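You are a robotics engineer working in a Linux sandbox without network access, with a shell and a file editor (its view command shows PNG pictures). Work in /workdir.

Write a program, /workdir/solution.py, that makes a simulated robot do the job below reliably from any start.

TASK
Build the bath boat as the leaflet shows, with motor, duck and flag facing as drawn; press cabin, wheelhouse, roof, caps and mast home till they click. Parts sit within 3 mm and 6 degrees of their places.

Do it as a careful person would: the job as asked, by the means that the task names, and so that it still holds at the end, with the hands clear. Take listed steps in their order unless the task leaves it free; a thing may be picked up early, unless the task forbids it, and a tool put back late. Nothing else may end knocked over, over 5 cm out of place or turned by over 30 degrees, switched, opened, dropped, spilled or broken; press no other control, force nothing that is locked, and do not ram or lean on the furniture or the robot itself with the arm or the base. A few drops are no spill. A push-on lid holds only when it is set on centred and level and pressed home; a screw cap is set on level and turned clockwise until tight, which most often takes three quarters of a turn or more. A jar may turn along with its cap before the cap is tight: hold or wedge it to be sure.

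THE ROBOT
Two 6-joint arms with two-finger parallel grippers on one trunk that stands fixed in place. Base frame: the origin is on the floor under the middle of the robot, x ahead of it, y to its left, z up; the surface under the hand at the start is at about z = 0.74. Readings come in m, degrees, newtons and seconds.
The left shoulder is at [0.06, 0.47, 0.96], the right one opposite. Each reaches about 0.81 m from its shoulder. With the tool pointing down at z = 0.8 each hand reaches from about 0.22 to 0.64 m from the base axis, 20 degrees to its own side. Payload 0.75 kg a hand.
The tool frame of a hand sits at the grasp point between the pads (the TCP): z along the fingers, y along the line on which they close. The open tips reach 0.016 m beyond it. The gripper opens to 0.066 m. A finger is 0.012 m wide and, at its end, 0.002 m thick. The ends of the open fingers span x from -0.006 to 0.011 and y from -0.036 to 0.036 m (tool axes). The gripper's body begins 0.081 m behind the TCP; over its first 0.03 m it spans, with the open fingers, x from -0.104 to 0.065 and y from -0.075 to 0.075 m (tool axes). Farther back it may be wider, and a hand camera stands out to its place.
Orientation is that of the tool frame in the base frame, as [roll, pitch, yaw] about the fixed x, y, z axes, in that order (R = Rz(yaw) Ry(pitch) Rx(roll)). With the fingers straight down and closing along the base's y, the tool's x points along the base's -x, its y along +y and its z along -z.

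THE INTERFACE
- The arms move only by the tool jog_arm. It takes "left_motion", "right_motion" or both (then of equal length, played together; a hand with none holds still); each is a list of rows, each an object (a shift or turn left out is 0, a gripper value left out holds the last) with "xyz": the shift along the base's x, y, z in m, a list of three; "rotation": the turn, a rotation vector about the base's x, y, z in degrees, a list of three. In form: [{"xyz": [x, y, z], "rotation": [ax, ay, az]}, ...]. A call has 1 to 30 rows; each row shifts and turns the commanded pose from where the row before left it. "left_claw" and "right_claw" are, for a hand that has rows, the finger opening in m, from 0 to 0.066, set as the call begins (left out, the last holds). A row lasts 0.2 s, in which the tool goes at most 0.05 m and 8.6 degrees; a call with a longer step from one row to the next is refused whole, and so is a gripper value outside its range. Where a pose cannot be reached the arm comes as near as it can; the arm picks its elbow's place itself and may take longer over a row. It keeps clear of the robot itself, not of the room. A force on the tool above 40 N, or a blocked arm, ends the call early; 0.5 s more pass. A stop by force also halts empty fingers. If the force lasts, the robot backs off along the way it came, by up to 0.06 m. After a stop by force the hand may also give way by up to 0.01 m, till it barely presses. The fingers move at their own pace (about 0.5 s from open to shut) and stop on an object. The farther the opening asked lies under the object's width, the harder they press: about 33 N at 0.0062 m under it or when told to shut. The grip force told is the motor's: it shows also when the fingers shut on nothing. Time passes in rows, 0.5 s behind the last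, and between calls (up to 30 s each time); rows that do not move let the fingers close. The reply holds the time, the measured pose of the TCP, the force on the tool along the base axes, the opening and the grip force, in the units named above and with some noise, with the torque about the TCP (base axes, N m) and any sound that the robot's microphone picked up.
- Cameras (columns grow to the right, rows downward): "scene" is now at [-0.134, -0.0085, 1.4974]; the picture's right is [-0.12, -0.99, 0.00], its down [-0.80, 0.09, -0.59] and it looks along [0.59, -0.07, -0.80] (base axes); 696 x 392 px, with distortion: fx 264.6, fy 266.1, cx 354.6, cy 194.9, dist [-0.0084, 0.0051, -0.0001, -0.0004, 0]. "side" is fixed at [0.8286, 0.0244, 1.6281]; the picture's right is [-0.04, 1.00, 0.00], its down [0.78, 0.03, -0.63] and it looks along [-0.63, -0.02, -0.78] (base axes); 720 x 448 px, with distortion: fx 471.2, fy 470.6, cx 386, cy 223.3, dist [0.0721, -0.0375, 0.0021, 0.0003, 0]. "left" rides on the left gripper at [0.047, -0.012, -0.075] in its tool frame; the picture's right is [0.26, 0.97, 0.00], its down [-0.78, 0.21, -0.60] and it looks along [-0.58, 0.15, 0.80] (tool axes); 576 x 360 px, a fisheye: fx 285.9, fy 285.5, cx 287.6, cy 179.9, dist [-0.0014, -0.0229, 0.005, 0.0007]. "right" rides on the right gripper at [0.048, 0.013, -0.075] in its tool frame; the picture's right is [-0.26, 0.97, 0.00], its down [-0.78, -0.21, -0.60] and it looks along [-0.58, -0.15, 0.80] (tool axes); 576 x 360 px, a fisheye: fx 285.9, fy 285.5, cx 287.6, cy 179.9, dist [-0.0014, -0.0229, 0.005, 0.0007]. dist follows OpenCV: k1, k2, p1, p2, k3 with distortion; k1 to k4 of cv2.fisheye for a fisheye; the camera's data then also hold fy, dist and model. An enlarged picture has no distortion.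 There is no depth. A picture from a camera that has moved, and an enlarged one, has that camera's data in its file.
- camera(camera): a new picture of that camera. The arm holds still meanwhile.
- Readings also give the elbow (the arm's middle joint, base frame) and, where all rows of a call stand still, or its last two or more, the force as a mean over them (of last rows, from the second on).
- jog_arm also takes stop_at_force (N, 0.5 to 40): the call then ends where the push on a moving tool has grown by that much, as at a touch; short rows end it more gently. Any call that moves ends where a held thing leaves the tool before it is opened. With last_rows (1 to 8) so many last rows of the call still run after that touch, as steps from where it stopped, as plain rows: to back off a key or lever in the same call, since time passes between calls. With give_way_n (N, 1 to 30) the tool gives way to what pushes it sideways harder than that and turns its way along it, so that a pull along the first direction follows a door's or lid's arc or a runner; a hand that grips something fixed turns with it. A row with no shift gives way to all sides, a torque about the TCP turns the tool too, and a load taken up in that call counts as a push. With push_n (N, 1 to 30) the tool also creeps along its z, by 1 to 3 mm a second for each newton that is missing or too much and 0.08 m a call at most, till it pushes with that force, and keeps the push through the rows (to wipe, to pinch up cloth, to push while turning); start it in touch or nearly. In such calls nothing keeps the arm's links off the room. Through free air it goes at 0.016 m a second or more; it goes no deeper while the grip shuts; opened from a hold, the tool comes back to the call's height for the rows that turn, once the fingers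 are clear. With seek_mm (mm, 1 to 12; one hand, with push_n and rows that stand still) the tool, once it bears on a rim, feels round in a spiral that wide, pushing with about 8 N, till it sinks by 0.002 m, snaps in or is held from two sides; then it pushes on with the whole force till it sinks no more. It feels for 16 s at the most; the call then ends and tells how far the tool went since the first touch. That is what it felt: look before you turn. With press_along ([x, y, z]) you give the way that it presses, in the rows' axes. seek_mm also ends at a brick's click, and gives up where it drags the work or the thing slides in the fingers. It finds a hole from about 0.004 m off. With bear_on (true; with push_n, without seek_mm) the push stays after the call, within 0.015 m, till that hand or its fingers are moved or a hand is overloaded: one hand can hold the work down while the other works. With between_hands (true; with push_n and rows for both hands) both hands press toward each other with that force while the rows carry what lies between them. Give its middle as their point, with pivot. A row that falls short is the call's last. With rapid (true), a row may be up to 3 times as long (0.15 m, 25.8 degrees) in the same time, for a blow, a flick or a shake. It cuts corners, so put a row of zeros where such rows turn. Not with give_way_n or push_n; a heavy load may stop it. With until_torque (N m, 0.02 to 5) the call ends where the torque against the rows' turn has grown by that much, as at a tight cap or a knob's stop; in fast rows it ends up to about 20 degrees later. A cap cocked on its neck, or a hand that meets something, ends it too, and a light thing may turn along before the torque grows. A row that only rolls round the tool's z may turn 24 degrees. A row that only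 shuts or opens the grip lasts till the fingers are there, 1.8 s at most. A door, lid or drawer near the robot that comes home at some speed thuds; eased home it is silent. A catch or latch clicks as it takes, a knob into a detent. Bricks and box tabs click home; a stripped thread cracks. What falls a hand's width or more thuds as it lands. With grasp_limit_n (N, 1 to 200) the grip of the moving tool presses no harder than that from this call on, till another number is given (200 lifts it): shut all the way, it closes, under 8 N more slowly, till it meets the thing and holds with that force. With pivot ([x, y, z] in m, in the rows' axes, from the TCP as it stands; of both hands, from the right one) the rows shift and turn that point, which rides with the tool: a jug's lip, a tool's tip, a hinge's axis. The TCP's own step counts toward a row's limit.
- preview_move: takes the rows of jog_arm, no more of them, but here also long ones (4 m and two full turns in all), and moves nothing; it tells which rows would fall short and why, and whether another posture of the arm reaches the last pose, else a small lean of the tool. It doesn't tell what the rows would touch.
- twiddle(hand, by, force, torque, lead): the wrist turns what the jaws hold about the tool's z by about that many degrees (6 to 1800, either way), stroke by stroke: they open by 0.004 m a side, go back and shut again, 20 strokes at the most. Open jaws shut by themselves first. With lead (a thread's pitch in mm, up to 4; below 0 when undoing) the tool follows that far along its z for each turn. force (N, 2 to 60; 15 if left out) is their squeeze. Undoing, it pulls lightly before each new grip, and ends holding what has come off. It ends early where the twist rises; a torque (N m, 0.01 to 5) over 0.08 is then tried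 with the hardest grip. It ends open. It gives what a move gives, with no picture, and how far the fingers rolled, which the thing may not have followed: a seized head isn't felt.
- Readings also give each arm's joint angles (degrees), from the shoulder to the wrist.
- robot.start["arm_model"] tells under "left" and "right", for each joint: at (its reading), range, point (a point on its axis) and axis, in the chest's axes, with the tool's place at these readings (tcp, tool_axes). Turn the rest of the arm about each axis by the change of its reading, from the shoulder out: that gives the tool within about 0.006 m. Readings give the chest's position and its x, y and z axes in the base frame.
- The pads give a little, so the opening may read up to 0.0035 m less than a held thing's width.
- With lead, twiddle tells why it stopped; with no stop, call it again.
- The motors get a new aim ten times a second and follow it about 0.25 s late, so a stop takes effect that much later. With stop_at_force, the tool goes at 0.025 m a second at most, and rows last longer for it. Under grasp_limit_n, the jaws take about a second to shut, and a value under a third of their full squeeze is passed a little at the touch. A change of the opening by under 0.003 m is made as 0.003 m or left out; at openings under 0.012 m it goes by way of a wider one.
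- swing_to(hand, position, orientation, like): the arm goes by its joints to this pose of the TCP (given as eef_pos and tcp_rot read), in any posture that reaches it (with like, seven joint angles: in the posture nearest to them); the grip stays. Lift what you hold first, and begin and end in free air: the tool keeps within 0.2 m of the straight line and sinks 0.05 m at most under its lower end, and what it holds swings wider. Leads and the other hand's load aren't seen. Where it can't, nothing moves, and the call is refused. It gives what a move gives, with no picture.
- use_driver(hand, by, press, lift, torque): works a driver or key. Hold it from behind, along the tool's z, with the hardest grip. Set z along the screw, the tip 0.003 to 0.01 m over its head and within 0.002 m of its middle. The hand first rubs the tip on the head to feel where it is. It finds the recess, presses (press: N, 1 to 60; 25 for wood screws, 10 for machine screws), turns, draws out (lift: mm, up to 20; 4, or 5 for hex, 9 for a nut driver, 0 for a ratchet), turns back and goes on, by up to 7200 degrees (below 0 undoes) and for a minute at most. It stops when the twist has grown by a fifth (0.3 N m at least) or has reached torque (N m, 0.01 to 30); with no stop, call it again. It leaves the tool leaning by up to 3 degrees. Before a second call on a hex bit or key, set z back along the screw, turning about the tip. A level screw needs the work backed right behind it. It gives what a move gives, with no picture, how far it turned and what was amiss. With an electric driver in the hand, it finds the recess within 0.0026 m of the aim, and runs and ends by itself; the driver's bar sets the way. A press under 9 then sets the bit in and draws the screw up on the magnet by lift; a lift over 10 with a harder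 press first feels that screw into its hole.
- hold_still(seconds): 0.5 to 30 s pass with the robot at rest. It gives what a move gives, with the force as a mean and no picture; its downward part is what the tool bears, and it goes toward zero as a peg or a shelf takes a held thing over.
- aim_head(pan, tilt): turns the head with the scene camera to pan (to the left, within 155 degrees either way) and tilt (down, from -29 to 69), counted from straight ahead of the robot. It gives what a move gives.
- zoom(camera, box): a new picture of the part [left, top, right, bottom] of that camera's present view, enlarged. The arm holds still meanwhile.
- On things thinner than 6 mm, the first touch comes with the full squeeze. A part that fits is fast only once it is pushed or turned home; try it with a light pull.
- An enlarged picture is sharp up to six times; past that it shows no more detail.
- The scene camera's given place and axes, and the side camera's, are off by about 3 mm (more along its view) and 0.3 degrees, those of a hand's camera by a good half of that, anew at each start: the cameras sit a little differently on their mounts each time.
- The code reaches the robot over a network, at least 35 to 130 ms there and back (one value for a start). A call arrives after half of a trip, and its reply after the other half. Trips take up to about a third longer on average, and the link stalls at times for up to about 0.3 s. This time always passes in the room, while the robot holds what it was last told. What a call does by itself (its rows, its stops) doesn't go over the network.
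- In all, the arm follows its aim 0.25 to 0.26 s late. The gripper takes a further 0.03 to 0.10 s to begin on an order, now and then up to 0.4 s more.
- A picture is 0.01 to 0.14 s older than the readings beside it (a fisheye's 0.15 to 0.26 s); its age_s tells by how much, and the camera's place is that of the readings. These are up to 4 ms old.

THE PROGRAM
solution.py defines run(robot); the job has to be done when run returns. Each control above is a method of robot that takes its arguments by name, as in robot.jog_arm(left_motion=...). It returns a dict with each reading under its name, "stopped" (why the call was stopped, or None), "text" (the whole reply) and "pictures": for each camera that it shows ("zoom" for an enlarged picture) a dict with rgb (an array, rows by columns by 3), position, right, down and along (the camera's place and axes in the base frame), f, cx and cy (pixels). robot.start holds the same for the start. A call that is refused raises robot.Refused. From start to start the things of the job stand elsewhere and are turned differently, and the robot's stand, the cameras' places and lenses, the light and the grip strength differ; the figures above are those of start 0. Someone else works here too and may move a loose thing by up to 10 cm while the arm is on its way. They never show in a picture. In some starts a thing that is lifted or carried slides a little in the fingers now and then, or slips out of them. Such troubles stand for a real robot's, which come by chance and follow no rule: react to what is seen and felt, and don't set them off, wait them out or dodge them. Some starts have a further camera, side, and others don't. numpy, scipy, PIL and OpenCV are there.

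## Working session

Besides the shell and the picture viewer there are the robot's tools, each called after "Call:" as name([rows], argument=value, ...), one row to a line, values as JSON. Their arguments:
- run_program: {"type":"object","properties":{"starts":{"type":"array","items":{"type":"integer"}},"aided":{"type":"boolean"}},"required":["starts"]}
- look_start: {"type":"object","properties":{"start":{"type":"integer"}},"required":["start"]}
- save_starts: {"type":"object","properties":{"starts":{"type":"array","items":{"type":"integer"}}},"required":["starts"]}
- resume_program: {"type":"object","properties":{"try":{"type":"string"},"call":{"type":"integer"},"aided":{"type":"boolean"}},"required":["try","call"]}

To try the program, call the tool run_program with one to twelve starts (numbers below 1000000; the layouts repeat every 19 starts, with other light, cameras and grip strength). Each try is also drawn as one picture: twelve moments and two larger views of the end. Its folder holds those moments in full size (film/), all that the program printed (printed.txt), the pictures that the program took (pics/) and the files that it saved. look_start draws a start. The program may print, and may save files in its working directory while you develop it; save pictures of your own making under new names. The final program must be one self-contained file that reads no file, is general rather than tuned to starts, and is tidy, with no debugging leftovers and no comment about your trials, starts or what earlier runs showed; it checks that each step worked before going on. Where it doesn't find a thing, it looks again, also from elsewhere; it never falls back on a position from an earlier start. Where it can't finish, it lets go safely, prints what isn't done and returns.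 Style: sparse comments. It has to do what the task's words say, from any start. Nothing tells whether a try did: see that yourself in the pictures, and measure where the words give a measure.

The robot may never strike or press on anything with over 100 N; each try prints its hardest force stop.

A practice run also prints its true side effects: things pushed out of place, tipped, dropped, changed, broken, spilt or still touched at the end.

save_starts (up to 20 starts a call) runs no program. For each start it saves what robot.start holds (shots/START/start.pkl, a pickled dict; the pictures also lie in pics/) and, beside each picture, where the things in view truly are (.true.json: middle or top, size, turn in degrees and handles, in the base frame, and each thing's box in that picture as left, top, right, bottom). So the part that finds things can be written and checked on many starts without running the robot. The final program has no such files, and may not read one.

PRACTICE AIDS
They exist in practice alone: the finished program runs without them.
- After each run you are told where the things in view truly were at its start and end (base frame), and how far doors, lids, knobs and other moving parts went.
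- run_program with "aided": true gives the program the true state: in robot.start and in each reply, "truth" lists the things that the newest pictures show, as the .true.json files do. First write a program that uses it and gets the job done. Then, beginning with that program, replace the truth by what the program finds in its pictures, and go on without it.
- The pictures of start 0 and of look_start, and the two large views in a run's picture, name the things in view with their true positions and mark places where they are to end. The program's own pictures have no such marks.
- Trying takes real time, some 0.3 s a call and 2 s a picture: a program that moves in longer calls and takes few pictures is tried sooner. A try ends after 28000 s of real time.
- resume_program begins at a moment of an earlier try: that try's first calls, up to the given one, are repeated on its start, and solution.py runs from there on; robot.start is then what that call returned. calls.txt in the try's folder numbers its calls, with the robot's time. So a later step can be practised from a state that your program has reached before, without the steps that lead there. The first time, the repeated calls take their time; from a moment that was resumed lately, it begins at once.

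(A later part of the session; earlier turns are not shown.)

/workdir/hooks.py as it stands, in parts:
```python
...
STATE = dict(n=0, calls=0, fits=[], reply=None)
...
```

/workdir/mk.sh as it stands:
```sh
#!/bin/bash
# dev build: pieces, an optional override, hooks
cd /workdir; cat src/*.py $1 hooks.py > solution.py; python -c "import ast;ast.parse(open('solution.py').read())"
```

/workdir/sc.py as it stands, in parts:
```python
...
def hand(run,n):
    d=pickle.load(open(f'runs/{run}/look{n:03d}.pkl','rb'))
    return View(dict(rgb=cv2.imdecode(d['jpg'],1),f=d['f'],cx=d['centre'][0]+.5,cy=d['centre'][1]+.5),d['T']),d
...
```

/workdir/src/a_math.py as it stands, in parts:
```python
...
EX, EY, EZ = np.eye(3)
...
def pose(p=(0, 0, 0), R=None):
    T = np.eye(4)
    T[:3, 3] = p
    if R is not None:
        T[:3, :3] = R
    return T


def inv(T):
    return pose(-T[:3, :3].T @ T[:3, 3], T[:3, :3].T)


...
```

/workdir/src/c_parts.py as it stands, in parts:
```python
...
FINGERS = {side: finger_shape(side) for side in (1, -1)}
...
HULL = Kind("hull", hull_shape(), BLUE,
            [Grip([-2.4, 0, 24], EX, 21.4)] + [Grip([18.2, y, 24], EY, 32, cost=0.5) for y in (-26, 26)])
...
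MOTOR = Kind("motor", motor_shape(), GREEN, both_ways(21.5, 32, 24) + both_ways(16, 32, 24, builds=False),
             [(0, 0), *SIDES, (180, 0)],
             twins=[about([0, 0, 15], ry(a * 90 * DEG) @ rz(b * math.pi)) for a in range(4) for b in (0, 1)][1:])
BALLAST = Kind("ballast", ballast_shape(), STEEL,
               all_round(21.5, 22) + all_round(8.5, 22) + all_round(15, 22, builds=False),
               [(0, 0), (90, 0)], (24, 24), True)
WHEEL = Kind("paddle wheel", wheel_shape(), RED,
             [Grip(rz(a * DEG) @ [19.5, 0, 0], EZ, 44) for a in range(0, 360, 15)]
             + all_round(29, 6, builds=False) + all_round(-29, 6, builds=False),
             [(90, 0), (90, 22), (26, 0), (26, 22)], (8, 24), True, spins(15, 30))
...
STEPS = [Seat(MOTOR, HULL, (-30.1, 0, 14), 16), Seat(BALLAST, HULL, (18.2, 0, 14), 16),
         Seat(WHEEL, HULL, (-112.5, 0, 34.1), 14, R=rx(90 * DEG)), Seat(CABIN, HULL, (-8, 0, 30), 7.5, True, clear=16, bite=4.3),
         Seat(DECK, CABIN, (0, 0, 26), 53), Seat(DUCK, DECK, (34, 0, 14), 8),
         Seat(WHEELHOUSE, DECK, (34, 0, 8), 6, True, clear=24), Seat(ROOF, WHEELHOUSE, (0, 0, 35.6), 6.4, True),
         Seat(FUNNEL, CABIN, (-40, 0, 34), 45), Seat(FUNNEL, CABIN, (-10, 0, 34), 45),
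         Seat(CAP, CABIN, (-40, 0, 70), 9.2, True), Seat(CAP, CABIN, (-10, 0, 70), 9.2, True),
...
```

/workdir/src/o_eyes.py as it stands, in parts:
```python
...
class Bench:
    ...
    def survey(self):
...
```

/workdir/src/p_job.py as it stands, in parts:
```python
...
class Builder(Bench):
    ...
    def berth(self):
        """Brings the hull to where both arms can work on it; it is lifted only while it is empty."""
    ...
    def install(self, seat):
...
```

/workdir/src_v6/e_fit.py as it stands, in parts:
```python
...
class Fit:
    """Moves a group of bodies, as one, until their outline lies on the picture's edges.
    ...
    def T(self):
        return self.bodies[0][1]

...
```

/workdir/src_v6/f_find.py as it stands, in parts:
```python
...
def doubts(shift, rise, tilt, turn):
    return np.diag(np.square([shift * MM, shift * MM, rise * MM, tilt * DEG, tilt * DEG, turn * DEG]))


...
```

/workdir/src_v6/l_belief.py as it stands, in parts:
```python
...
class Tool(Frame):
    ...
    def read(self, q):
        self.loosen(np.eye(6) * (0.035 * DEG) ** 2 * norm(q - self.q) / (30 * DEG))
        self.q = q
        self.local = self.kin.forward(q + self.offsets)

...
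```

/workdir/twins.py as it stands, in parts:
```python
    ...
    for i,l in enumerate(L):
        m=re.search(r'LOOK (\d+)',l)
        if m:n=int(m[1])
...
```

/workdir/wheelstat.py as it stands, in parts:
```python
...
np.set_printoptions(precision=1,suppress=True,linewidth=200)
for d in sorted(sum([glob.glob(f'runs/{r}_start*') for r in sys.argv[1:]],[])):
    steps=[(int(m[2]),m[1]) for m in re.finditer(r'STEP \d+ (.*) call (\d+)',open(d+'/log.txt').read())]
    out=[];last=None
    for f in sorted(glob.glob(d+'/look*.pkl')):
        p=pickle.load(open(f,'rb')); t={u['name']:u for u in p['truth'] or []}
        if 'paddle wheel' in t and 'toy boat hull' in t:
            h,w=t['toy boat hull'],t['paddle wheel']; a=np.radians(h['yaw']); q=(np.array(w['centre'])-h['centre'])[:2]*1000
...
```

```bash
cd /workdir; export OMP_NUM_THREADS=1 OPENBLAS_NUM_THREADS=1; cat mc.py | head -30; cat ck.py; cat src/e_fit.py; cat > wheel2.py <<'E'
from sc import *
import re
np.set_printoptions(precision=1,suppress=True,linewidth=200)
for d in sorted(sum([glob.glob(f'runs/{r}_start*') for r in sys.argv[1:]],[])):
    log=open(d+'/log.txt').read()
    if 'STEP 3' not in log: continue
    part=log[log.index('STEP 2 '):log.index('STEP 3 ')]
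    looks=[int(x) for x in re.findall(r'LOOK (\d+)',part)][-4:]
    row=[]
    for n in looks:
        v,p=hand(d[5:],n); T={}
        for nm,t,k,b in p['things']: T.setdefault(nm,t)
        fing=[(FINGERS[s],p['tool']@pose(s*p['width']/2*EY)) for s in (1,-1)]
        hb,wb=(HULL.shape,T['hull']),(WHEEL.shape,T['paddle wheel'])
        load=[(MOTOR.shape,T['motor']),(BALLAST.shape,T['ballast'])]
        fh=Fit(v,[hb]+load,doubts(3,1,.3,3),[wb]+fing,8); fw=Fit(v,[wb],doubts(3,1,2,2),[(HULL.shape,fh.T)]+fing,8)
        row.append(f"{(inv(T['hull'])@T['paddle wheel'])[1,3]*1e3:+.1f}/{(inv(fh.T)@fw.T)[1,3]*1e3:+.1f}(n{fh.length})")
    snaps={}
    for f in sorted(glob.glob(d+'/look*.pkl'))[looks[-1]-1:]:
        p=pickle.load(open(f,'rb')); t={u['name']:u for u in p['truth'] or []}
        if 'paddle wheel' in t and 'toy boat hull' in t:
            h,w=t['toy boat hull'],t['paddle wheel']; a=np.radians(h['yaw']); q=(np.array(w['centre'])-h['centre'])[:2]*1000
            snaps.setdefault((*h['centre'],h['yaw'],*w['centre']),q@[-np.sin(a),np.cos(a)])
    s=np.array(list(snaps.values())); k=len(s)//2
    print(d[5:],'belief/refit',*row,f'| truth mean {s.mean():+.1f} (n{len(s)}) first half {s[:k].mean():+.1f} second {s[k:].mean():+.1f}')
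E
python3 wheel2.py 029 030 2>&1 | tail -30
```

```text
from ck import *
from scipy.spatial import cKDTree
import time
rng=np.random.default_rng(1); out=[]
def fix(b):
    b.uneasy=False
    for t in b.things: t.doubted=False
    for a in b.arms: a.landed=False
    b.hold=None; b.shunned=[]
    for a in b.arms: a.held=None
    return b
if __name__=='__main__':
  for rep in range(2):
    for s in range(19,31):
        run=f'019_start{s}'
        for step in range(14):
            if not os.path.exists(f'runs/{run}/ck{step:02d}.pkl'): continue
            b=fix(load(run,step)); seat=STEPS[step]
            if not all(t.built for t in b.things if t.kind is seat.mate and t is not b.hull) or not all(t.known for t in b.things): continue
            part=[t for t in b.things if t.kind is seat.kind and not t.built][0]
            if part.parent or part.kind is MAST: continue
            T0=part.T; z0=ground(apply(T0,part.shape.convex),b.fixtures)
            tree=cKDTree(np.vstack([apply(o.T,surface(o.shape,3))[:,:2] for o in b.things if o is not part]+[P[P[:,2]>BOARD_TOP+.002,:2] for P in (apply(T,surface(sh,3)) for sh,T in b.fixtures[1:])]))
            for k in range(50):
                a=rng.random()*6.283; d=rng.uniform(.06,.1)*np.array([np.cos(a),np.sin(a),0]); T=shifted(T0,d); P=apply(T,surface(part.shape,3))
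                gapp=min(tree.query(P[:,:2])[0].min(),P[:,0].min()-.178)
                if gapp>.012 and (ground(apply(T,part.shape.convex),b.fixtures)==z0).all(): break
            else: continue
            part.local=T; t0=time.time(); m=b.next_move(part,seat)
            print(run,step,part.name,np.round(part.middle,3),round(gapp*1000),m and round(m.cost,1),round(time.time()-t0),flush=True)
import pickle, sys, os, glob, numpy as np
G = {'__name__': 'sol'}
src = ''.join(open(f).read() for f in sorted(glob.glob('/workdir/src/*.py')))
exec(compile(src, 'sol', 'exec'), G); globals().update({k: v for k, v in G.items() if not k.startswith('__')})
np.set_printoptions(precision=2, suppress=True, linewidth=200)
def load(run, step):
    d = {'robot': None}
    for n, v in G.items():
        d[n] = v
        if isinstance(v, Kind): d[n + '.shape'] = v.shape
    for i, v in enumerate(BOARDS): d[f'B{i}'] = v; d[f'B{i}.shape'] = v.shape
    class U(pickle.Unpickler):
        def persistent_load(self, n): return d[n]
    return U(open(f'/workdir/runs/{run}/ck{step:02d}.pkl', 'rb')).load()[0]

def edge_candidates(view, uv, across, reach, colours=None, keep=4):
    """The likeliest edges along each point's normal: their offsets in pixels and their weights."""
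    steps = np.arange(-reach - 3, reach + 4, dtype=float)
    line = uv[:, None] + across[:, None] * steps[:, None]
    side = across[:, None, ::-1] * [1.3, -1.3]
    a, b = view.sample(view.smooth, line + side), view.sample(view.smooth, line - side)
    profile = (a + b + view.sample(view.smooth, line)) / 3
    rise = np.linalg.norm(profile[:, 2:] - profile[:, :-2], axis=2) / 2
    drift = np.linalg.norm((a - b)[:, 1:-1], axis=2) / 2.6
    before, here, after = rise[:, 1:-3], rise[:, 2:-2], rise[:, 3:-1]
    floor = 2.2 * view.noise() + 0.5
    weight = here ** 2 / (here ** 2 + floor ** 2) * (here / (here + 6)) ** 0.5
    weight *= (here ** 2 / (here ** 2 + drift[:, 2:-2] ** 2 + 1e-6)) ** 4
    weight *= (here >= before) & (here > after) & view.holds(line[:, 3:-3], 1)
    if colours is not None:
        weight *= colour_agreement(view, line, colours)
    offset = steps[3:-3] + 0.5 * (before - after) / np.minimum(before - 2 * here + after, -1e-6)
    best = np.argsort(-weight, 1)[:, :keep]
    weight = np.take_along_axis(weight, best, 1)
    return np.where(weight > 0, np.take_along_axis(offset, best, 1), 0), weight


def sensitivity(view, P, uv, z, across, pivot):
    """Pixels along each normal per shift and turn of the bodies about the pivot."""
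    n = np.c_[across, -(across * (uv - view.centre)).sum(1) / view.f] * (view.f / z)[:, None]
    n = n @ view.T[:3, :3].T
    return np.c_[n, np.cross(P - pivot, n)]


def best_shift(view, bodies, others, reach):
    """The shift in the picture, within reach pixels, at which edges and paints suit these bodies best.

    Returns its score and the bodies turned about the camera to lie there."""
    drawing = Drawing(view, bodies + others, len(bodies), 70)
    outline = drawing.outline(90)
    if len(outline.P) < 15:
        return -9.0, bodies
    _, uv, _, across = outline.locate(view)
    spots, paints = drawing.inside(70)
    steps = np.arange(-reach, reach + 1)

    def around(image, uv):
        x, y = (np.clip(np.round(uv[:, k, None]).astype(int) + steps, 0, view.size[k] - 1) for k in (0, 1))
        return image.take(y[:, :, None] * view.size[0] + x[:, None, :])

    doubled = (across[:, 0] - 1j * across[:, 1]) ** 2
    score = np.einsum("nyx,n->yx", around(view.grain(), uv), doubled.astype(np.complex64)).real / len(uv)
    score += PAINT_WEIGHT * colour_odds().take(around(view.bins(), spots) + paints[:, None, None] * BINS ** 3).mean(0)
    y, x = np.unravel_index(score.argmax(), score.shape)
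    M = about(view.T[:3, 3] / MM, align(view.ray(uv.mean(0)), view.ray(uv.mean(0) + steps[[x, y]])))
    return float(score.max()), [(s, M @ T) for s, T in bodies]


class Fit:
    """Moves a group of bodies, as one, until their outline lies on the picture's edges.

    doubt is how far off they may be: a covariance of three shifts and three turns about the first one's middle."""

    def __init__(self, view, bodies, doubt, others=(), reach=8, guess=None, count=300):
        self.start, self.others = bodies, list(others)
        self.pivot = middle(*bodies[0])
        self.prior = np.linalg.inv(doubt)
        self.change, self.information = np.zeros(6), np.zeros((6, 6))
        self.edges, self.paint, self.length = 0.0, -4.0, 0
        if guess is not None:
            shape, T = bodies[0]
            self.change = np.r_[middle(shape, guess) - self.pivot, gap(T, guess)[3:]]
        rounds = [(view.reduced(k), 5, count // 2) for k in (8, 4, 4, 2) if reach > 3.5 * k]
        rounds += [(view, r, count) for r in (6, 3)[reach < 5:]]
        if all(self.step(*r) for r in rounds):
            spots, paints = self.drawing.inside(1500)
            self.paint = float(colour_odds()[paints, view.bins()[spots[:, 1], spots[:, 0]]].mean())

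    @property
    def score(self):
        return self.edges + PAINT_WEIGHT * self.paint

    @property
    def bodies(self):
        M = pose(self.pivot + self.change[:3], rot(self.change[3:])) @ pose(-self.pivot)
        return [(s, M @ T) for s, T in self.start]

    @property
    def T(self):
        return self.bodies[0][1]

    def step(self, view, reach, count):
        self.drawing = Drawing(view, self.bodies + self.others, len(self.start), 130 if reach > 4 else 260)
        self.outline = o = self.drawing.outline(count)
        self.length = len(o.P)
        if self.length < 12:
            self.edges = 0.0
            return False
        P, uv, z, across = o.locate(view)
        offset, weight = edge_candidates(view, uv, across, reach, o.colours)
        J = sensitivity(view, P, uv, z, across, self.pivot + self.change[:3])
        trust = np.where(o.alone.all(1), 1.0, 0.5) * min(1.0, 60 / len(P))
        x = np.zeros(6)
        for blur in np.geomspace(reach * 0.55, max(0.6, reach * 0.13), 9):
            near = weight * np.exp(-0.5 * ((offset - (J @ x)[:, None]) / blur) ** 2)
            total = near.sum(1) + 1e-9
            target = (near * offset).sum(1) / total
            w = trust * total / (total + 0.12) / blur ** 2
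            self.information = J.T @ (J * w[:, None])
            x = np.linalg.solve(self.information + self.prior, J.T @ (w * target) - self.prior @ self.change)
        self.change = np.r_[self.change[:3] + x[:3], rotvec(rot(x[3:]) @ rot(self.change[3:]))]
        self.J, self.weights, self.residual = J, w, target - J @ x
        matched = (weight * np.exp(-0.5 * ((offset - (J @ x)[:, None]) / 0.9) ** 2)).max(1)
        plain = np.where(o.colours[:, 0] == o.colours[:, 1], 0.5, 1.0) * trust
        self.edges = float(matched @ plain / plain.sum())
        return True
029_start43 belief/refit +2.0/+1.9(n300) +0.2/+0.2(n300) -0.2/-0.1(n300) -0.0/+0.1(n300) | truth mean +0.5 (n14) first half +0.4 second +0.5
029_start44 belief/refit +2.8/+2.6(n300) +1.8/+1.7(n300) +1.5/+1.7(n300) +0.5/+1.2(n300) | truth mean +1.4 (n18) first half +1.3 second +1.6
029_start45 belief/refit -1.4/-1.9(n300) -0.3/-0.4(n300) +1.1/+0.9(n300) +0.9/+1.4(n300) | truth mean +1.5 (n15) first half +1.3 second +1.7
029_start46 belief/refit +6.1/+6.2(n300) +0.8/+0.9(n300) -3.5/-3.4(n300) -1.2/-2.0(n300) | truth mean -0.8 (n16) first half -1.2 second -0.5
029_start47 belief/refit +1.6/+1.6(n300) +1.4/+1.9(n300) -1.7/-1.7(n300) -1.5/-2.6(n300) | truth mean -1.7 (n15) first half -1.8 second -1.6
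029_start48 belief/refit -66.5/-66.6(n300) -66.5/-66.3(n300) -66.4/-66.5(n300) -66.5/-66.1(n300) | truth mean -65.2 (n3) first half -65.1 second -65.3
029_start49 belief/refit +3.7/+3.7(n300) +1.9/+1.9(n300) +1.8/+1.9(n300) +0.9/+1.6(n300) | truth mean +1.9 (n13) first half +1.5 second +2.2
029_start50 belief/refit +1.4/+1.1(n300) +0.2/-0.0(n300) -0.2/-0.2(n300) +0.9/+1.4(n300) | truth mean +1.5 (n12) first half +1.5 second +1.4
029_start51 belief/refit +1.5/+1.6(n300) +1.4/+1.5(n300) +0.4/+0.5(n300) +0.4/+0.6(n300) | truth mean +0.6 (n18) first half +0.4 second +0.7
029_start52 belief/refit -3.6/-3.5(n300) -1.3/-1.3(n300) +0.7/+0.7(n300) +0.5/+1.0(n300) | truth mean -0.3 (n19) first half -0.2 second -0.4
029_start53 belief/refit -3.8/-3.8(n300) -2.2/-2.2(n300) -0.6/-0.7(n300) -0.4/-0.4(n300) | truth mean +0.3 (n11) first half +0.2 second +0.3
029_start54 belief/refit -3.5/-3.4(n300) -1.7/-1.7(n300) -0.9/-0.9(n300) -0.0/-1.4(n300) | truth mean -1.0 (n14) first half -1.8 second -0.3
030_start48 belief/refit +4.7/+4.6(n300) +2.6/+2.6(n300) +1.2/+1.4(n300) +1.2/+2.0(n300) | truth mean +2.1 (n15) first half +1.6 second +2.6
030_start53 belief/refit -1.0/-1.1(n300) -1.2/-1.1(n300) +0.5/+0.4(n300) -0.5/-0.5(n300) | truth mean -1.0 (n17) first half -0.7 second -1.2
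030_start54 belief/refit -4.5/-3.9(n300) -1.3/-1.4(n300) -0.3/-0.4(n300) -0.1/-0.7(n300) | truth mean -0.2 (n16) first half -0.5 second +0.2
```

```bash
cd /workdir; cat > exp/wheel.py <<'E'
def build(self):
    self.survey(); self.caution = 0; self.berth()
    self.install(STEPS[2])
    log('STEP 3 none call', STATE['calls'])
Builder.build=build
E
./mk.sh exp/wheel.py && echo built
```

```text
built
```

Call:
run_program(starts=[58,60,61,44,45,46,47,48,49,50,54,64], aided=true)

```text
start 58: the program ran to its end; ended at 262 s after 131 calls; force stops 0; side effects: none; picture: runs/033_start58/film.png
truly, at the start (base frame, m): toy boat hull middle [0.501, -0.048, 0.763], turned 120.0 degrees; ballast weight middle [0.445, 0.139, 0.751], turned 173.0 degrees; clockwork motor middle [0.562, 0.182, 0.752], turned 64.0 degrees; paddle wheel middle [0.53, 0.287, 0.775], turned 56.0 degrees; upper deck middle [0.329, 0.348, 0.759], turned -97.0 degrees; duck captain middle [0.451, 0.22, 0.761], turned 68.0 degrees; boat funnel middle [0.423, -0.225, 0.766], turned -108.0 degrees; boat funnel middle [0.531, -0.359, 0.766], turned 65.0 degrees; toy life ring middle [0.357, -0.217, 0.75], turned -98.0 degrees; boat cabin middle [0.418, 0.338, 0.787], turned -97.0 degrees; wheelhouse middle [0.334, 0.179, 0.765], turned -86.0 degrees; wheelhouse roof middle [0.448, -0.451, 0.755], turned -137.0 degrees; funnel cap middle [0.508, -0.304, 0.754], turned 3.0 degrees; funnel cap middle [0.565, -0.416, 0.752], turned 109.0 degrees; flag mast middle [0.46, -0.339, 0.754], turned 117.0 degrees; boat trim board middle [0.418, -0.347, 0.752], turned -86.0 degrees
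truly, at the end (base frame, m): toy boat hull middle [0.331, -0.012, 0.763], turned -90.0 degrees; ballast weight middle [0.445, 0.139, 0.751], turned 173.0 degrees; clockwork motor middle [0.562, 0.182, 0.752], turned 64.0 degrees; paddle wheel middle [0.33, 0.1, 0.774], turned -90.0 degrees; upper deck middle [0.329, 0.348, 0.759], turned -97.0 degrees; duck captain middle [0.451, 0.22, 0.761], turned 68.0 degrees; boat funnel middle [0.423, -0.225, 0.766], turned -108.0 degrees; boat funnel middle [0.531, -0.359, 0.766], turned 65.0 degrees; toy life ring middle [0.357, -0.217, 0.75], turned -98.0 degrees; boat cabin middle [0.418, 0.338, 0.787], turned -97.0 degrees; wheelhouse middle [0.334, 0.179, 0.765], turned -86.0 degrees; wheelhouse roof middle [0.448, -0.451, 0.755], turned -137.0 degrees; funnel cap middle [0.508, -0.304, 0.754], turned 3.0 degrees; funnel cap middle [0.565, -0.416, 0.752], turned 109.0 degrees; flag mast middle [0.46, -0.339, 0.754], turned 117.0 degrees; boat trim board middle [0.418, -0.347, 0.752], turned -86.0 degrees
done 1 calls 131 looks 25 real 377s cpu 50s

start 60: the program ran to its end; ended at 250 s after 142 calls; force stops 0; side effects: none; picture: runs/033_start60/film.png
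truly, at the start (base frame, m): toy boat hull middle [0.471, 0.051, 0.763], turned -104.0 degrees; ballast weight middle [0.394, 0.329, 0.763], turned -93.0 degrees; clockwork motor middle [0.461, 0.479, 0.756], turned -90.0 degrees; paddle wheel middle [0.478, 0.307, 0.775], turned -129.0 degrees; upper deck middle [0.285, 0.37, 0.759], turned -90.0 degrees; duck captain middle [0.398, 0.267, 0.761], turned -80.0 degrees; boat funnel middle [0.397, -0.345, 0.766], turned -21.0 degrees; boat funnel middle [0.409, -0.151, 0.758], turned 3.0 degrees; toy life ring middle [0.365, -0.395, 0.753], turned -68.0 degrees; boat cabin middle [0.376, 0.443, 0.776], turned -89.0 degrees; wheelhouse middle [0.32, 0.195, 0.764], turned -90.0 degrees; wheelhouse roof middle [0.481, -0.214, 0.755], turned 126.0 degrees; funnel cap middle [0.321, -0.206, 0.754], turned -12.0 degrees; funnel cap middle [0.437, -0.417, 0.754], turned -89.0 degrees; flag mast middle [0.511, -0.33, 0.76], turned 103.0 degrees; boat trim board middle [0.372, -0.293, 0.752], turned -91.0 degrees
truly, at the end (base frame, m): toy boat hull middle [0.3, -0.009, 0.763], turned -87.0 degrees; ballast weight middle [0.394, 0.329, 0.763], turned -93.0 degrees; clockwork motor middle [0.461, 0.479, 0.756], turned -90.0 degrees; paddle wheel middle [0.294, 0.102, 0.774], turned 93.0 degrees; upper deck middle [0.285, 0.37, 0.759], turned -90.0 degrees; duck captain middle [0.398, 0.267, 0.761], turned -80.0 degrees; boat funnel middle [0.397, -0.345, 0.766], turned -21.0 degrees; boat funnel middle [0.409, -0.151, 0.758], turned 3.0 degrees; toy life ring middle [0.365, -0.395, 0.753], turned -68.0 degrees; boat cabin middle [0.376, 0.443, 0.776], turned -89.0 degrees; wheelhouse middle [0.32, 0.195, 0.764],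 turned -90.0 degrees; wheelhouse roof middle [0.481, -0.214, 0.755], turned 126.0 degrees; funnel cap middle [0.321, -0.206, 0.754], turned -12.0 degrees; funnel cap middle [0.437, -0.417, 0.754], turned -89.0 degrees; flag mast middle [0.511, -0.33, 0.76], turned 103.0 degrees; boat parts board middle [0.38, 0.325, 0.747], turned -90.0 degrees
done 1 calls 142 looks 26 real 358s cpu 47s

start 61: the program ran to its end; ended at 239 s after 130 calls; force stops 0; side effects: none; picture: runs/033_start61/film.png
truly, at the start (base frame, m): toy boat hull middle [0.423, -0.094, 0.763], turned -150.0 degrees; ballast weight middle [0.427, 0.162, 0.763], turned -115.0 degrees; clockwork motor middle [0.498, 0.199, 0.764], turned 126.0 degrees; paddle wheel middle [0.338, 0.185, 0.775], turned 180.0 degrees; upper deck middle [0.268, 0.293, 0.759], turned -87.0 degrees; duck captain middle [0.473, 0.154, 0.761], turned 3.0 degrees; boat funnel middle [0.323, -0.233, 0.751], turned -179.0 degrees; boat funnel middle [0.384, -0.275, 0.766], turned -170.0 degrees; toy life ring middle [0.369, -0.426, 0.753], turned 175.0 degrees; boat cabin middle [0.358, 0.297, 0.787], turned -87.0 degrees; wheelhouse middle [0.454, 0.268, 0.765], turned -18.0 degrees; wheelhouse roof middle [0.312, -0.501, 0.755], turned 32.0 degrees; funnel cap middle [0.5, -0.299, 0.754], turned -89.0 degrees; funnel cap middle [0.375, -0.488, 0.754], turned -50.0 degrees; flag mast middle [0.433, -0.256, 0.748], turned 53.0 degrees; boat parts board middle [0.365, 0.252, 0.747], turned -87.0 degrees
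truly, at the end (base frame, m): toy boat hull middle [0.281, -0.031, 0.763], turned -89.0 degrees; ballast weight middle [0.427, 0.162, 0.763], turned -115.0 degrees; clockwork motor middle [0.498, 0.199, 0.764], turned 126.0 degrees; paddle wheel middle [0.278, 0.08, 0.774], turned 91.0 degrees; upper deck middle [0.268, 0.293, 0.759], turned -87.0 degrees; duck captain middle [0.473, 0.154, 0.761], turned 3.0 degrees; boat funnel middle [0.323, -0.233, 0.751], turned -179.0 degrees; boat funnel middle [0.384, -0.275, 0.766], turned -170.0 degrees; toy life ring middle [0.369, -0.426, 0.753], turned 175.0 degrees; boat cabin middle [0.358, 0.297, 0.787], turned -87.0 degrees; wheelhouse middle [0.454, 0.268, 0.765], turned -17.0 degrees; wheelhouse roof middle [0.312, -0.501, 0.755], turned 32.0 degrees; funnel cap middle [0.5, -0.299, 0.754], turned -89.0 degrees; funnel cap middle [0.375, -0.488, 0.754], turned -50.0 degrees; flag mast middle [0.433, -0.256, 0.748], turned 53.0 degrees; boat trim board middle [0.38, -0.385, 0.752], turned -90.0 degrees
done 1 calls 130 looks 21 real 349s cpu 36s

start 44: the program ran to its end; ended at 248 s after 132 calls; force stops 0; side effects: none; picture: runs/033_start44/film.png
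truly, at the start (base frame, m): toy boat hull middle [0.406, 0.029, 0.763], turned 105.0 degrees; ballast weight middle [0.462, 0.299, 0.763], turned -173.0 degrees; clockwork motor middle [0.525, 0.245, 0.756], turned 2.0 degrees; paddle wheel middle [0.452, 0.406, 0.775], turned -97.0 degrees; upper deck middle [0.281, 0.4, 0.759], turned -97.0 degrees; duck captain middle [0.354, 0.299, 0.761], turned -156.0 degrees; boat funnel middle [0.377, -0.35, 0.766], turned 126.0 degrees; boat funnel middle [0.296, -0.181, 0.766], turned -175.0 degrees; toy life ring middle [0.432, -0.355, 0.753], turned 101.0 degrees; boat cabin middle [0.37, 0.389, 0.787], turned -97.0 degrees; wheelhouse middle [0.296, 0.277, 0.765], turned -138.0 degrees; wheelhouse roof middle [0.388, -0.179, 0.755], turned 154.0 degrees; funnel cap middle [0.362, -0.408, 0.754], turned -63.0 degrees; funnel cap middle [0.292, -0.374, 0.754], turned -90.0 degrees; flag mast middle [0.49, -0.399, 0.754], turned -100.0 degrees; boat trim board middle [0.38, -0.285, 0.752], turned -90.0 degrees
truly, at the end (base frame, m): toy boat hull middle [0.279, 0.005, 0.763], turned -89.0 degrees; ballast weight middle [0.462, 0.299, 0.763], turned -173.0 degrees; clockwork motor middle [0.525, 0.245, 0.756], turned 2.0 degrees; paddle wheel middle [0.278, 0.117, 0.774], turned 91.0 degrees; upper deck middle [0.281, 0.4, 0.759], turned -97.0 degrees; duck captain middle [0.354, 0.299, 0.761], turned -156.0 degrees; boat funnel middle [0.377, -0.35, 0.766], turned 126.0 degrees; boat funnel middle [0.296, -0.181, 0.766], turned -175.0 degrees; toy life ring middle [0.432, -0.355, 0.753], turned 101.0 degrees; boat cabin middle [0.37, 0.389, 0.787], turned -97.0 degrees; wheelhouse middle [0.296, 0.277, 0.765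], turned -137.0 degrees; wheelhouse roof middle [0.388, -0.179, 0.755], turned 154.0 degrees; funnel cap middle [0.362, -0.408, 0.754], turned -63.0 degrees; funnel cap middle [0.292, -0.374, 0.754], turned -90.0 degrees; flag mast middle [0.49, -0.399, 0.754], turned -100.0 degrees; boat parts board middle [0.37, 0.344, 0.747], turned -97.0 degrees
done 1 calls 132 looks 22 real 329s cpu 32s

start 45: the program ran to its end; ended at 242 s after 135 calls; force stops 0; side effects: none; picture: runs/033_start45/film.png
truly, at the start (base frame, m): toy boat hull middle [0.373, 0.024, 0.763], turned -85.0 degrees; ballast weight middle [0.413, 0.235, 0.763], turned 163.0 degrees; clockwork motor middle [0.259, 0.169, 0.752], turned 165.0 degrees; paddle wheel middle [0.417, 0.379, 0.775], turned 19.0 degrees; upper deck middle [0.217, 0.372, 0.759], turned -94.0 degrees; duck captain middle [0.27, 0.243, 0.761], turned -67.0 degrees; boat funnel middle [0.366, -0.202, 0.766], turned 39.0 degrees; boat funnel middle [0.432, -0.233, 0.766], turned -59.0 degrees; toy life ring middle [0.271, -0.18, 0.753], turned 178.0 degrees; boat cabin middle [0.307, 0.366, 0.787], turned -94.0 degrees; wheelhouse middle [0.321, 0.221, 0.765], turned -106.0 degrees; wheelhouse roof middle [0.335, -0.331, 0.755], turned -122.0 degrees; funnel cap middle [0.423, -0.358, 0.754], turned 18.0 degrees; funnel cap middle [0.411, -0.304, 0.754], turned 172.0 degrees; flag mast middle [0.29, -0.401, 0.746], turned -80.0 degrees; boat trim board middle [0.31, -0.253, 0.752], turned -92.0 degrees
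truly, at the end (base frame, m): toy boat hull middle [0.313, -0.007, 0.763], turned -44.0 degrees; ballast weight middle [0.413, 0.235, 0.763], turned 163.0 degrees; clockwork motor middle [0.259, 0.169, 0.752], turned 165.0 degrees; paddle wheel middle [0.233, 0.071, 0.774], turned -44.0 degrees; upper deck middle [0.217, 0.372, 0.759], turned -94.0 degrees; duck captain middle [0.27, 0.243, 0.761], turned -67.0 degrees; boat funnel middle [0.366, -0.202, 0.766], turned 39.0 degrees; boat funnel middle [0.432, -0.233, 0.766], turned -59.0 degrees; toy life ring middle [0.271, -0.18, 0.753], turned 178.0 degrees; boat cabin middle [0.307, 0.366, 0.787], turned -94.0 degrees; wheelhouse middle [0.321, 0.221, 0.765], turned -110.0 degrees; wheelhouse roof middle [0.335, -0.331, 0.755], turned -122.0 degrees; funnel cap middle [0.423, -0.358, 0.754], turned 18.0 degrees; funnel cap middle [0.411, -0.304, 0.754], turned 172.0 degrees; flag mast middle [0.29, -0.401, 0.746], turned -80.0 degrees; boat parts board middle [0.309, 0.321, 0.747], turned -94.0 degrees
done 1 calls 135 looks 23 real 367s cpu 41s

start 46: the program ran to its end; ended at 333 s after 214 calls; force stops 0; side effects: none; picture: runs/033_start46/film.png
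truly, at the start (base frame, m): toy boat hull middle [0.415, 0.067, 0.763], turned 110.0 degrees; ballast weight middle [0.408, 0.255, 0.763], turned 33.0 degrees; clockwork motor middle [0.36, 0.215, 0.752], turned 0.0 degrees; paddle wheel middle [0.441, 0.503, 0.771], turned 0.0 degrees; upper deck middle [0.277, 0.415, 0.759], turned -91.0 degrees; duck captain middle [0.495, 0.357, 0.761], turned -56.0 degrees; boat funnel middle [0.397, -0.138, 0.766], turned 114.0 degrees; boat funnel middle [0.443, -0.168, 0.766], turned 158.0 degrees; toy life ring middle [0.51, -0.297, 0.753], turned 71.0 degrees; boat cabin middle [0.408, 0.363, 0.776], turned 104.0 degrees; wheelhouse middle [0.316, 0.311, 0.765], turned -120.0 degrees; wheelhouse roof middle [0.336, -0.104, 0.752], turned -97.0 degrees; funnel cap middle [0.399, -0.369, 0.753], turned 141.0 degrees; funnel cap middle [0.297, -0.305, 0.754], turned -179.0 degrees; flag mast middle [0.322, -0.171, 0.754], turned -80.0 degrees; boat parts board middle [0.371, 0.369, 0.747], turned -91.0 degrees
truly, at the end (base frame, m): toy boat hull middle [0.327, -0.002, 0.763], turned -132.0 degrees; ballast weight middle [0.408, 0.255, 0.763], turned 33.0 degrees; clockwork motor middle [0.36, 0.215, 0.752], turned 0.0 degrees; paddle wheel middle [0.401, 0.081, 0.774], turned -132.0 degrees; upper deck middle [0.277, 0.415, 0.759], turned -91.0 degrees; duck captain middle [0.495, 0.357, 0.761], turned -56.0 degrees; boat funnel middle [0.397, -0.138, 0.766], turned 114.0 degrees; boat funnel middle [0.443, -0.168, 0.766], turned 158.0 degrees; toy life ring middle [0.51, -0.297, 0.753], turned 71.0 degrees; boat cabin middle [0.408, 0.363, 0.776], turned 104.0 degrees; wheelhouse middle [0.316, 0.311, 0.765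], turned -119.0 degrees; wheelhouse roof middle [0.336, -0.104, 0.752], turned -97.0 degrees; funnel cap middle [0.399, -0.369, 0.753], turned 141.0 degrees; funnel cap middle [0.297, -0.305, 0.754], turned -179.0 degrees; flag mast middle [0.322, -0.171, 0.754], turned -80.0 degrees; boat parts board middle [0.371, 0.369, 0.747], turned -91.0 degrees
done 1 calls 214 looks 38 real 415s cpu 28s

start 47: the program ran to its end; ended at 308 s after 174 calls; force stops 0; side effects: none; picture: runs/033_start47/film.png
truly, at the start (base frame, m): toy boat hull middle [0.415, -0.034, 0.763], turned -9.0 degrees; ballast weight middle [0.37, 0.127, 0.763], turned 122.0 degrees; clockwork motor middle [0.524, 0.216, 0.752], turned 81.0 degrees; paddle wheel middle [0.465, 0.289, 0.775], turned -98.0 degrees; upper deck middle [0.266, 0.256, 0.759], turned -86.0 degrees; duck captain middle [0.255, 0.363, 0.749], turned 155.0 degrees; boat funnel middle [0.345, -0.166, 0.758], turned -5.0 degrees; boat funnel middle [0.457, -0.536, 0.751], turned 1.0 degrees; toy life ring middle [0.416, -0.306, 0.753], turned -171.0 degrees; boat cabin middle [0.356, 0.262, 0.787], turned -86.0 degrees; wheelhouse middle [0.319, 0.098, 0.765], turned -149.0 degrees; wheelhouse roof middle [0.386, -0.473, 0.755], turned -52.0 degrees; funnel cap middle [0.47, -0.262, 0.754], turned -40.0 degrees; funnel cap middle [0.334, -0.383, 0.754], turned -7.0 degrees; flag mast middle [0.462, -0.439, 0.754], turned 92.0 degrees; boat parts board middle [0.364, 0.217, 0.747], turned -86.0 degrees
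truly, at the end (base frame, m): toy boat hull middle [0.336, -0.028, 0.763], turned -134.0 degrees; ballast weight middle [0.37, 0.127, 0.763], turned 122.0 degrees; clockwork motor middle [0.524, 0.216, 0.752], turned 81.0 degrees; paddle wheel middle [0.414, 0.052, 0.774], turned -135.0 degrees; upper deck middle [0.266, 0.256, 0.759], turned -86.0 degrees; duck captain middle [0.255, 0.363, 0.749], turned 155.0 degrees; boat funnel middle [0.345, -0.166, 0.758], turned -5.0 degrees; boat funnel middle [0.457, -0.536, 0.751], turned 1.0 degrees; toy life ring middle [0.416, -0.306, 0.753], turned -171.0 degrees; boat cabin middle [0.356, 0.263, 0.787], turned -87.0 degrees; wheelhouse middle [0.319, 0.098, 0.765], turned -149.0 degrees; wheelhouse roof middle [0.386, -0.473, 0.755], turned -52.0 degrees; funnel cap middle [0.47, -0.262, 0.754], turned -40.0 degrees; funnel cap middle [0.334, -0.383, 0.754], turned -7.0 degrees; flag mast middle [0.462, -0.439, 0.754], turned 92.0 degrees; boat trim board middle [0.38, -0.385, 0.752], turned -90.0 degrees
done 1 calls 174 looks 32 real 416s cpu 45s

start 48: the program ran to its end; ended at 256 s after 142 calls; force stops 0; side effects: none; picture: runs/033_start48/film.png
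truly, at the start (base frame, m): toy boat hull middle [0.464, 0.044, 0.763], turned 115.0 degrees; ballast weight middle [0.471, 0.479, 0.751], turned 4.0 degrees; clockwork motor middle [0.527, 0.336, 0.764], turned -66.0 degrees; paddle wheel middle [0.51, 0.248, 0.775], turned 101.0 degrees; upper deck middle [0.316, 0.364, 0.759], turned -88.0 degrees; duck captain middle [0.447, 0.237, 0.761], turned 141.0 degrees; boat funnel middle [0.347, -0.325, 0.766], turned -1.0 degrees; boat funnel middle [0.515, -0.432, 0.751], turned -179.0 degrees; toy life ring middle [0.443, -0.152, 0.751], turned -177.0 degrees; boat cabin middle [0.389, 0.442, 0.776], turned -105.0 degrees; wheelhouse middle [0.362, 0.239, 0.765], turned 93.0 degrees; wheelhouse roof middle [0.43, -0.408, 0.755], turned 43.0 degrees; funnel cap middle [0.384, -0.232, 0.754], turned 117.0 degrees; funnel cap middle [0.526, -0.279, 0.754], turned -128.0 degrees; flag mast middle [0.404, -0.335, 0.754], turned 17.0 degrees; boat parts board middle [0.412, 0.321, 0.747], turned -88.0 degrees
truly, at the end (base frame, m): toy boat hull middle [0.337, 0.002, 0.763], turned -90.0 degrees; ballast weight middle [0.471, 0.479, 0.751], turned 4.0 degrees; clockwork motor middle [0.527, 0.336, 0.764], turned -66.0 degrees; paddle wheel middle [0.339, 0.113, 0.774], turned 90.0 degrees; upper deck middle [0.316, 0.364, 0.759], turned -88.0 degrees; duck captain middle [0.447, 0.237, 0.761], turned 141.0 degrees; boat funnel middle [0.347, -0.325, 0.766], turned -1.0 degrees; boat funnel middle [0.515, -0.432, 0.751], turned -179.0 degrees; toy life ring middle [0.443, -0.152, 0.751], turned -177.0 degrees; boat cabin middle [0.389, 0.442, 0.776], turned -105.0 degrees; wheelhouse middle [0.362, 0.239, 0.765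], turned 94.0 degrees; wheelhouse roof middle [0.43, -0.408, 0.755], turned 43.0 degrees; funnel cap middle [0.384, -0.232, 0.754], turned 117.0 degrees; funnel cap middle [0.526, -0.279, 0.754], turned -128.0 degrees; flag mast middle [0.404, -0.335, 0.754], turned 17.0 degrees; boat parts board middle [0.412, 0.321, 0.747], turned -88.0 degrees
done 1 calls 142 looks 26 real 360s cpu 42s

start 49: the program ran to its end; ended at 243 s after 139 calls; force stops 0; side effects: none; picture: runs/033_start49/film.png
truly, at the start (base frame, m): toy boat hull middle [0.409, -0.047, 0.763], turned 171.0 degrees; ballast weight middle [0.406, 0.185, 0.763], turned -13.0 degrees; clockwork motor middle [0.457, 0.12, 0.764], turned 43.0 degrees; paddle wheel middle [0.507, 0.4, 0.766], turned -145.0 degrees; upper deck middle [0.285, 0.27, 0.759], turned -90.0 degrees; duck captain middle [0.454, 0.21, 0.761], turned -93.0 degrees; boat funnel middle [0.522, -0.522, 0.755], turned -104.0 degrees; boat funnel middle [0.446, -0.442, 0.766], turned 17.0 degrees; toy life ring middle [0.327, -0.515, 0.752], turned -123.0 degrees; boat cabin middle [0.375, 0.27, 0.787], turned -90.0 degrees; wheelhouse middle [0.531, 0.197, 0.762], turned 1.0 degrees; wheelhouse roof middle [0.375, -0.289, 0.755], turned -60.0 degrees; funnel cap middle [0.332, -0.415, 0.754], turned 30.0 degrees; funnel cap middle [0.296, -0.362, 0.754], turned -49.0 degrees; flag mast middle [0.43, -0.315, 0.754], turned 148.0 degrees; boat parts board middle [0.38, 0.225, 0.747], turned -90.0 degrees
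truly, at the end (base frame, m): toy boat hull middle [0.298, -0.063, 0.763], turned -91.0 degrees; ballast weight middle [0.406, 0.185, 0.763], turned -13.0 degrees; clockwork motor middle [0.457, 0.12, 0.764], turned 43.0 degrees; paddle wheel middle [0.301, 0.048, 0.774], turned 89.0 degrees; upper deck middle [0.285, 0.27, 0.759], turned -90.0 degrees; duck captain middle [0.454, 0.21, 0.761], turned -93.0 degrees; boat funnel middle [0.522, -0.522, 0.755], turned -104.0 degrees; boat funnel middle [0.446, -0.442, 0.766], turned 17.0 degrees; toy life ring middle [0.327, -0.515, 0.752], turned -123.0 degrees; boat cabin middle [0.375, 0.27, 0.787], turned -90.0 degrees; wheelhouse middle [0.531, 0.197, 0.762], turned 1.0 degrees; wheelhouse roof middle [0.375, -0.289, 0.755], turned -60.0 degrees; funnel cap middle [0.332, -0.415, 0.754], turned 30.0 degrees; funnel cap middle [0.296, -0.362, 0.754], turned -49.0 degrees; flag mast middle [0.43, -0.315, 0.754], turned 148.0 degrees; boat trim board middle [0.38, -0.392, 0.752], turned -96.0 degrees
done 1 calls 139 looks 26 real 333s cpu 32s

start 50: the program ran to its end; ended at 235 s after 134 calls; force stops 0; side effects: none; picture: runs/033_start50/film.png
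truly, at the start (base frame, m): toy boat hull middle [0.466, 0.024, 0.763], turned 101.0 degrees; ballast weight middle [0.321, 0.279, 0.763], turned -6.0 degrees; clockwork motor middle [0.462, 0.199, 0.76], turned 90.0 degrees; paddle wheel middle [0.443, 0.409, 0.775], turned -91.0 degrees; upper deck middle [0.272, 0.386, 0.759], turned -91.0 degrees; duck captain middle [0.282, 0.286, 0.761], turned -121.0 degrees; boat funnel middle [0.5, -0.295, 0.766], turned -31.0 degrees; boat funnel middle [0.413, -0.358, 0.766], turned -86.0 degrees; toy life ring middle [0.285, -0.301, 0.753], turned -92.0 degrees; boat cabin middle [0.362, 0.384, 0.787], turned -91.0 degrees; wheelhouse middle [0.305, 0.203, 0.762], turned -102.0 degrees; wheelhouse roof middle [0.362, -0.282, 0.755], turned -70.0 degrees; funnel cap middle [0.282, -0.217, 0.754], turned -72.0 degrees; funnel cap middle [0.346, -0.404, 0.754], turned 176.0 degrees; flag mast middle [0.471, -0.165, 0.751], turned -146.0 degrees; boat parts board middle [0.366, 0.339, 0.747], turned -91.0 degrees
truly, at the end (base frame, m): toy boat hull middle [0.301, -0.003, 0.763], turned -75.0 degrees; ballast weight middle [0.321, 0.279, 0.763], turned -6.0 degrees; clockwork motor middle [0.462, 0.199, 0.76], turned 90.0 degrees; paddle wheel middle [0.272, 0.105, 0.774], turned -75.0 degrees; upper deck middle [0.272, 0.386, 0.759], turned -91.0 degrees; duck captain middle [0.281, 0.286, 0.761], turned -121.0 degrees; boat funnel middle [0.5, -0.295, 0.766], turned -31.0 degrees; boat funnel middle [0.413, -0.358, 0.766], turned -86.0 degrees; toy life ring middle [0.285, -0.301, 0.753], turned -92.0 degrees; boat cabin middle [0.362, 0.384, 0.787], turned -91.0 degrees; wheelhouse middle [0.305, 0.203, 0.762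], turned -102.0 degrees; wheelhouse roof middle [0.362, -0.282, 0.755], turned -70.0 degrees; funnel cap middle [0.282, -0.217, 0.754], turned -72.0 degrees; funnel cap middle [0.346, -0.404, 0.754], turned 176.0 degrees; flag mast middle [0.471, -0.165, 0.751], turned -146.0 degrees; boat parts board middle [0.366, 0.339, 0.747], turned -91.0 degrees
done 1 calls 134 looks 22 real 307s cpu 31s

start 54: the program ran to its end; ended at 375 s after 221 calls; force stops 0; side effects: none; picture: runs/033_start54/film.png
truly, at the start (base frame, m): toy boat hull middle [0.426, -0.117, 0.763], turned 74.0 degrees; ballast weight middle [0.385, 0.046, 0.763], turned 77.0 degrees; clockwork motor middle [0.283, 0.045, 0.764], turned -92.0 degrees; paddle wheel middle [0.417, 0.238, 0.775], turned 105.0 degrees; upper deck middle [0.296, 0.241, 0.759], turned 179.0 degrees; duck captain middle [0.296, 0.307, 0.753], turned -105.0 degrees; boat funnel middle [0.346, -0.486, 0.766], turned -122.0 degrees; boat funnel middle [0.228, -0.425, 0.766], turned -108.0 degrees; toy life ring middle [0.406, -0.46, 0.753], turned -42.0 degrees; boat cabin middle [0.31, 0.132, 0.776], turned -81.0 degrees; wheelhouse middle [0.414, 0.163, 0.765], turned 69.0 degrees; wheelhouse roof middle [0.283, -0.392, 0.755], turned -26.0 degrees; funnel cap middle [0.46, -0.513, 0.752], turned -81.0 degrees; funnel cap middle [0.316, -0.532, 0.754], turned 128.0 degrees; flag mast middle [0.392, -0.385, 0.754], turned -83.0 degrees; boat trim board middle [0.315, -0.446, 0.752], turned -86.0 degrees
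truly, at the end (base frame, m): toy boat hull middle [0.315, -0.028, 0.763], turned 0.0 degrees; ballast weight middle [0.385, 0.046, 0.763], turned 77.0 degrees; clockwork motor middle [0.283, 0.045, 0.764], turned -92.0 degrees; paddle wheel middle [0.204, -0.027, 0.774], turned 180.0 degrees; upper deck middle [0.296, 0.241, 0.759], turned 179.0 degrees; duck captain middle [0.296, 0.307, 0.753], turned -105.0 degrees; boat funnel middle [0.346, -0.486, 0.766], turned -122.0 degrees; boat funnel middle [0.228, -0.425, 0.766], turned -108.0 degrees; toy life ring middle [0.406, -0.46, 0.753], turned -42.0 degrees; boat cabin middle [0.31, 0.132, 0.776], turned -81.0 degrees; wheelhouse middle [0.414, 0.163, 0.765], turned 71.0 degrees; wheelhouse roof middle [0.283, -0.392, 0.755], turned -26.0 degrees; funnel cap middle [0.46, -0.513, 0.752], turned -81.0 degrees; funnel cap middle [0.316, -0.532, 0.754], turned 128.0 degrees; flag mast middle [0.392, -0.385, 0.754], turned -83.0 degrees; boat trim board middle [0.315, -0.446, 0.752], turned -86.0 degrees
done 1 calls 221 looks 34 real 500s cpu 47s

start 64: the program ran to its end; ended at 232 s after 131 calls; force stops 0; side effects: none; picture: runs/033_start64/film.png
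truly, at the start (base frame, m): toy boat hull middle [0.373, 0.024, 0.763], turned -85.0 degrees; ballast weight middle [0.413, 0.235, 0.763], turned 163.0 degrees; clockwork motor middle [0.259, 0.169, 0.752], turned 165.0 degrees; paddle wheel middle [0.417, 0.379, 0.775], turned 19.0 degrees; upper deck middle [0.217, 0.372, 0.759], turned -94.0 degrees; duck captain middle [0.27, 0.243, 0.761], turned -67.0 degrees; boat funnel middle [0.366, -0.202, 0.766], turned 39.0 degrees; boat funnel middle [0.432, -0.233, 0.766], turned -59.0 degrees; toy life ring middle [0.271, -0.18, 0.753], turned 178.0 degrees; boat cabin middle [0.307, 0.366, 0.787], turned -94.0 degrees; wheelhouse middle [0.321, 0.221, 0.765], turned -106.0 degrees; wheelhouse roof middle [0.335, -0.331, 0.755], turned -122.0 degrees; funnel cap middle [0.423, -0.358, 0.754], turned 18.0 degrees; funnel cap middle [0.411, -0.304, 0.754], turned 172.0 degrees; flag mast middle [0.29, -0.401, 0.746], turned -80.0 degrees; boat parts board middle [0.309, 0.321, 0.747], turned -94.0 degrees
truly, at the end (base frame, m): toy boat hull middle [0.298, 0.002, 0.763], turned -59.0 degrees; ballast weight middle [0.413, 0.236, 0.763], turned 163.0 degrees; clockwork motor middle [0.259, 0.169, 0.752], turned 165.0 degrees; paddle wheel middle [0.241, 0.098, 0.774], turned -59.0 degrees; upper deck middle [0.217, 0.372, 0.759], turned -93.0 degrees; duck captain middle [0.27, 0.243, 0.761], turned -66.0 degrees; boat funnel middle [0.366, -0.202, 0.766], turned 39.0 degrees; boat funnel middle [0.432, -0.233, 0.766], turned -59.0 degrees; toy life ring middle [0.271, -0.18, 0.753], turned 178.0 degrees; boat cabin middle [0.306, 0.367, 0.787], turned -93.0 degrees; wheelhouse middle [0.321, 0.221, 0.765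], turned -110.0 degrees; wheelhouse roof middle [0.335, -0.331, 0.755], turned -122.0 degrees; funnel cap middle [0.423, -0.358, 0.754], turned 18.0 degrees; funnel cap middle [0.411, -0.304, 0.754], turned 172.0 degrees; flag mast middle [0.29, -0.401, 0.746], turned -80.0 degrees; boat parts board middle [0.309, 0.321, 0.747], turned -93.0 degrees
done 1 calls 131 looks 22 real 331s cpu 36s
```

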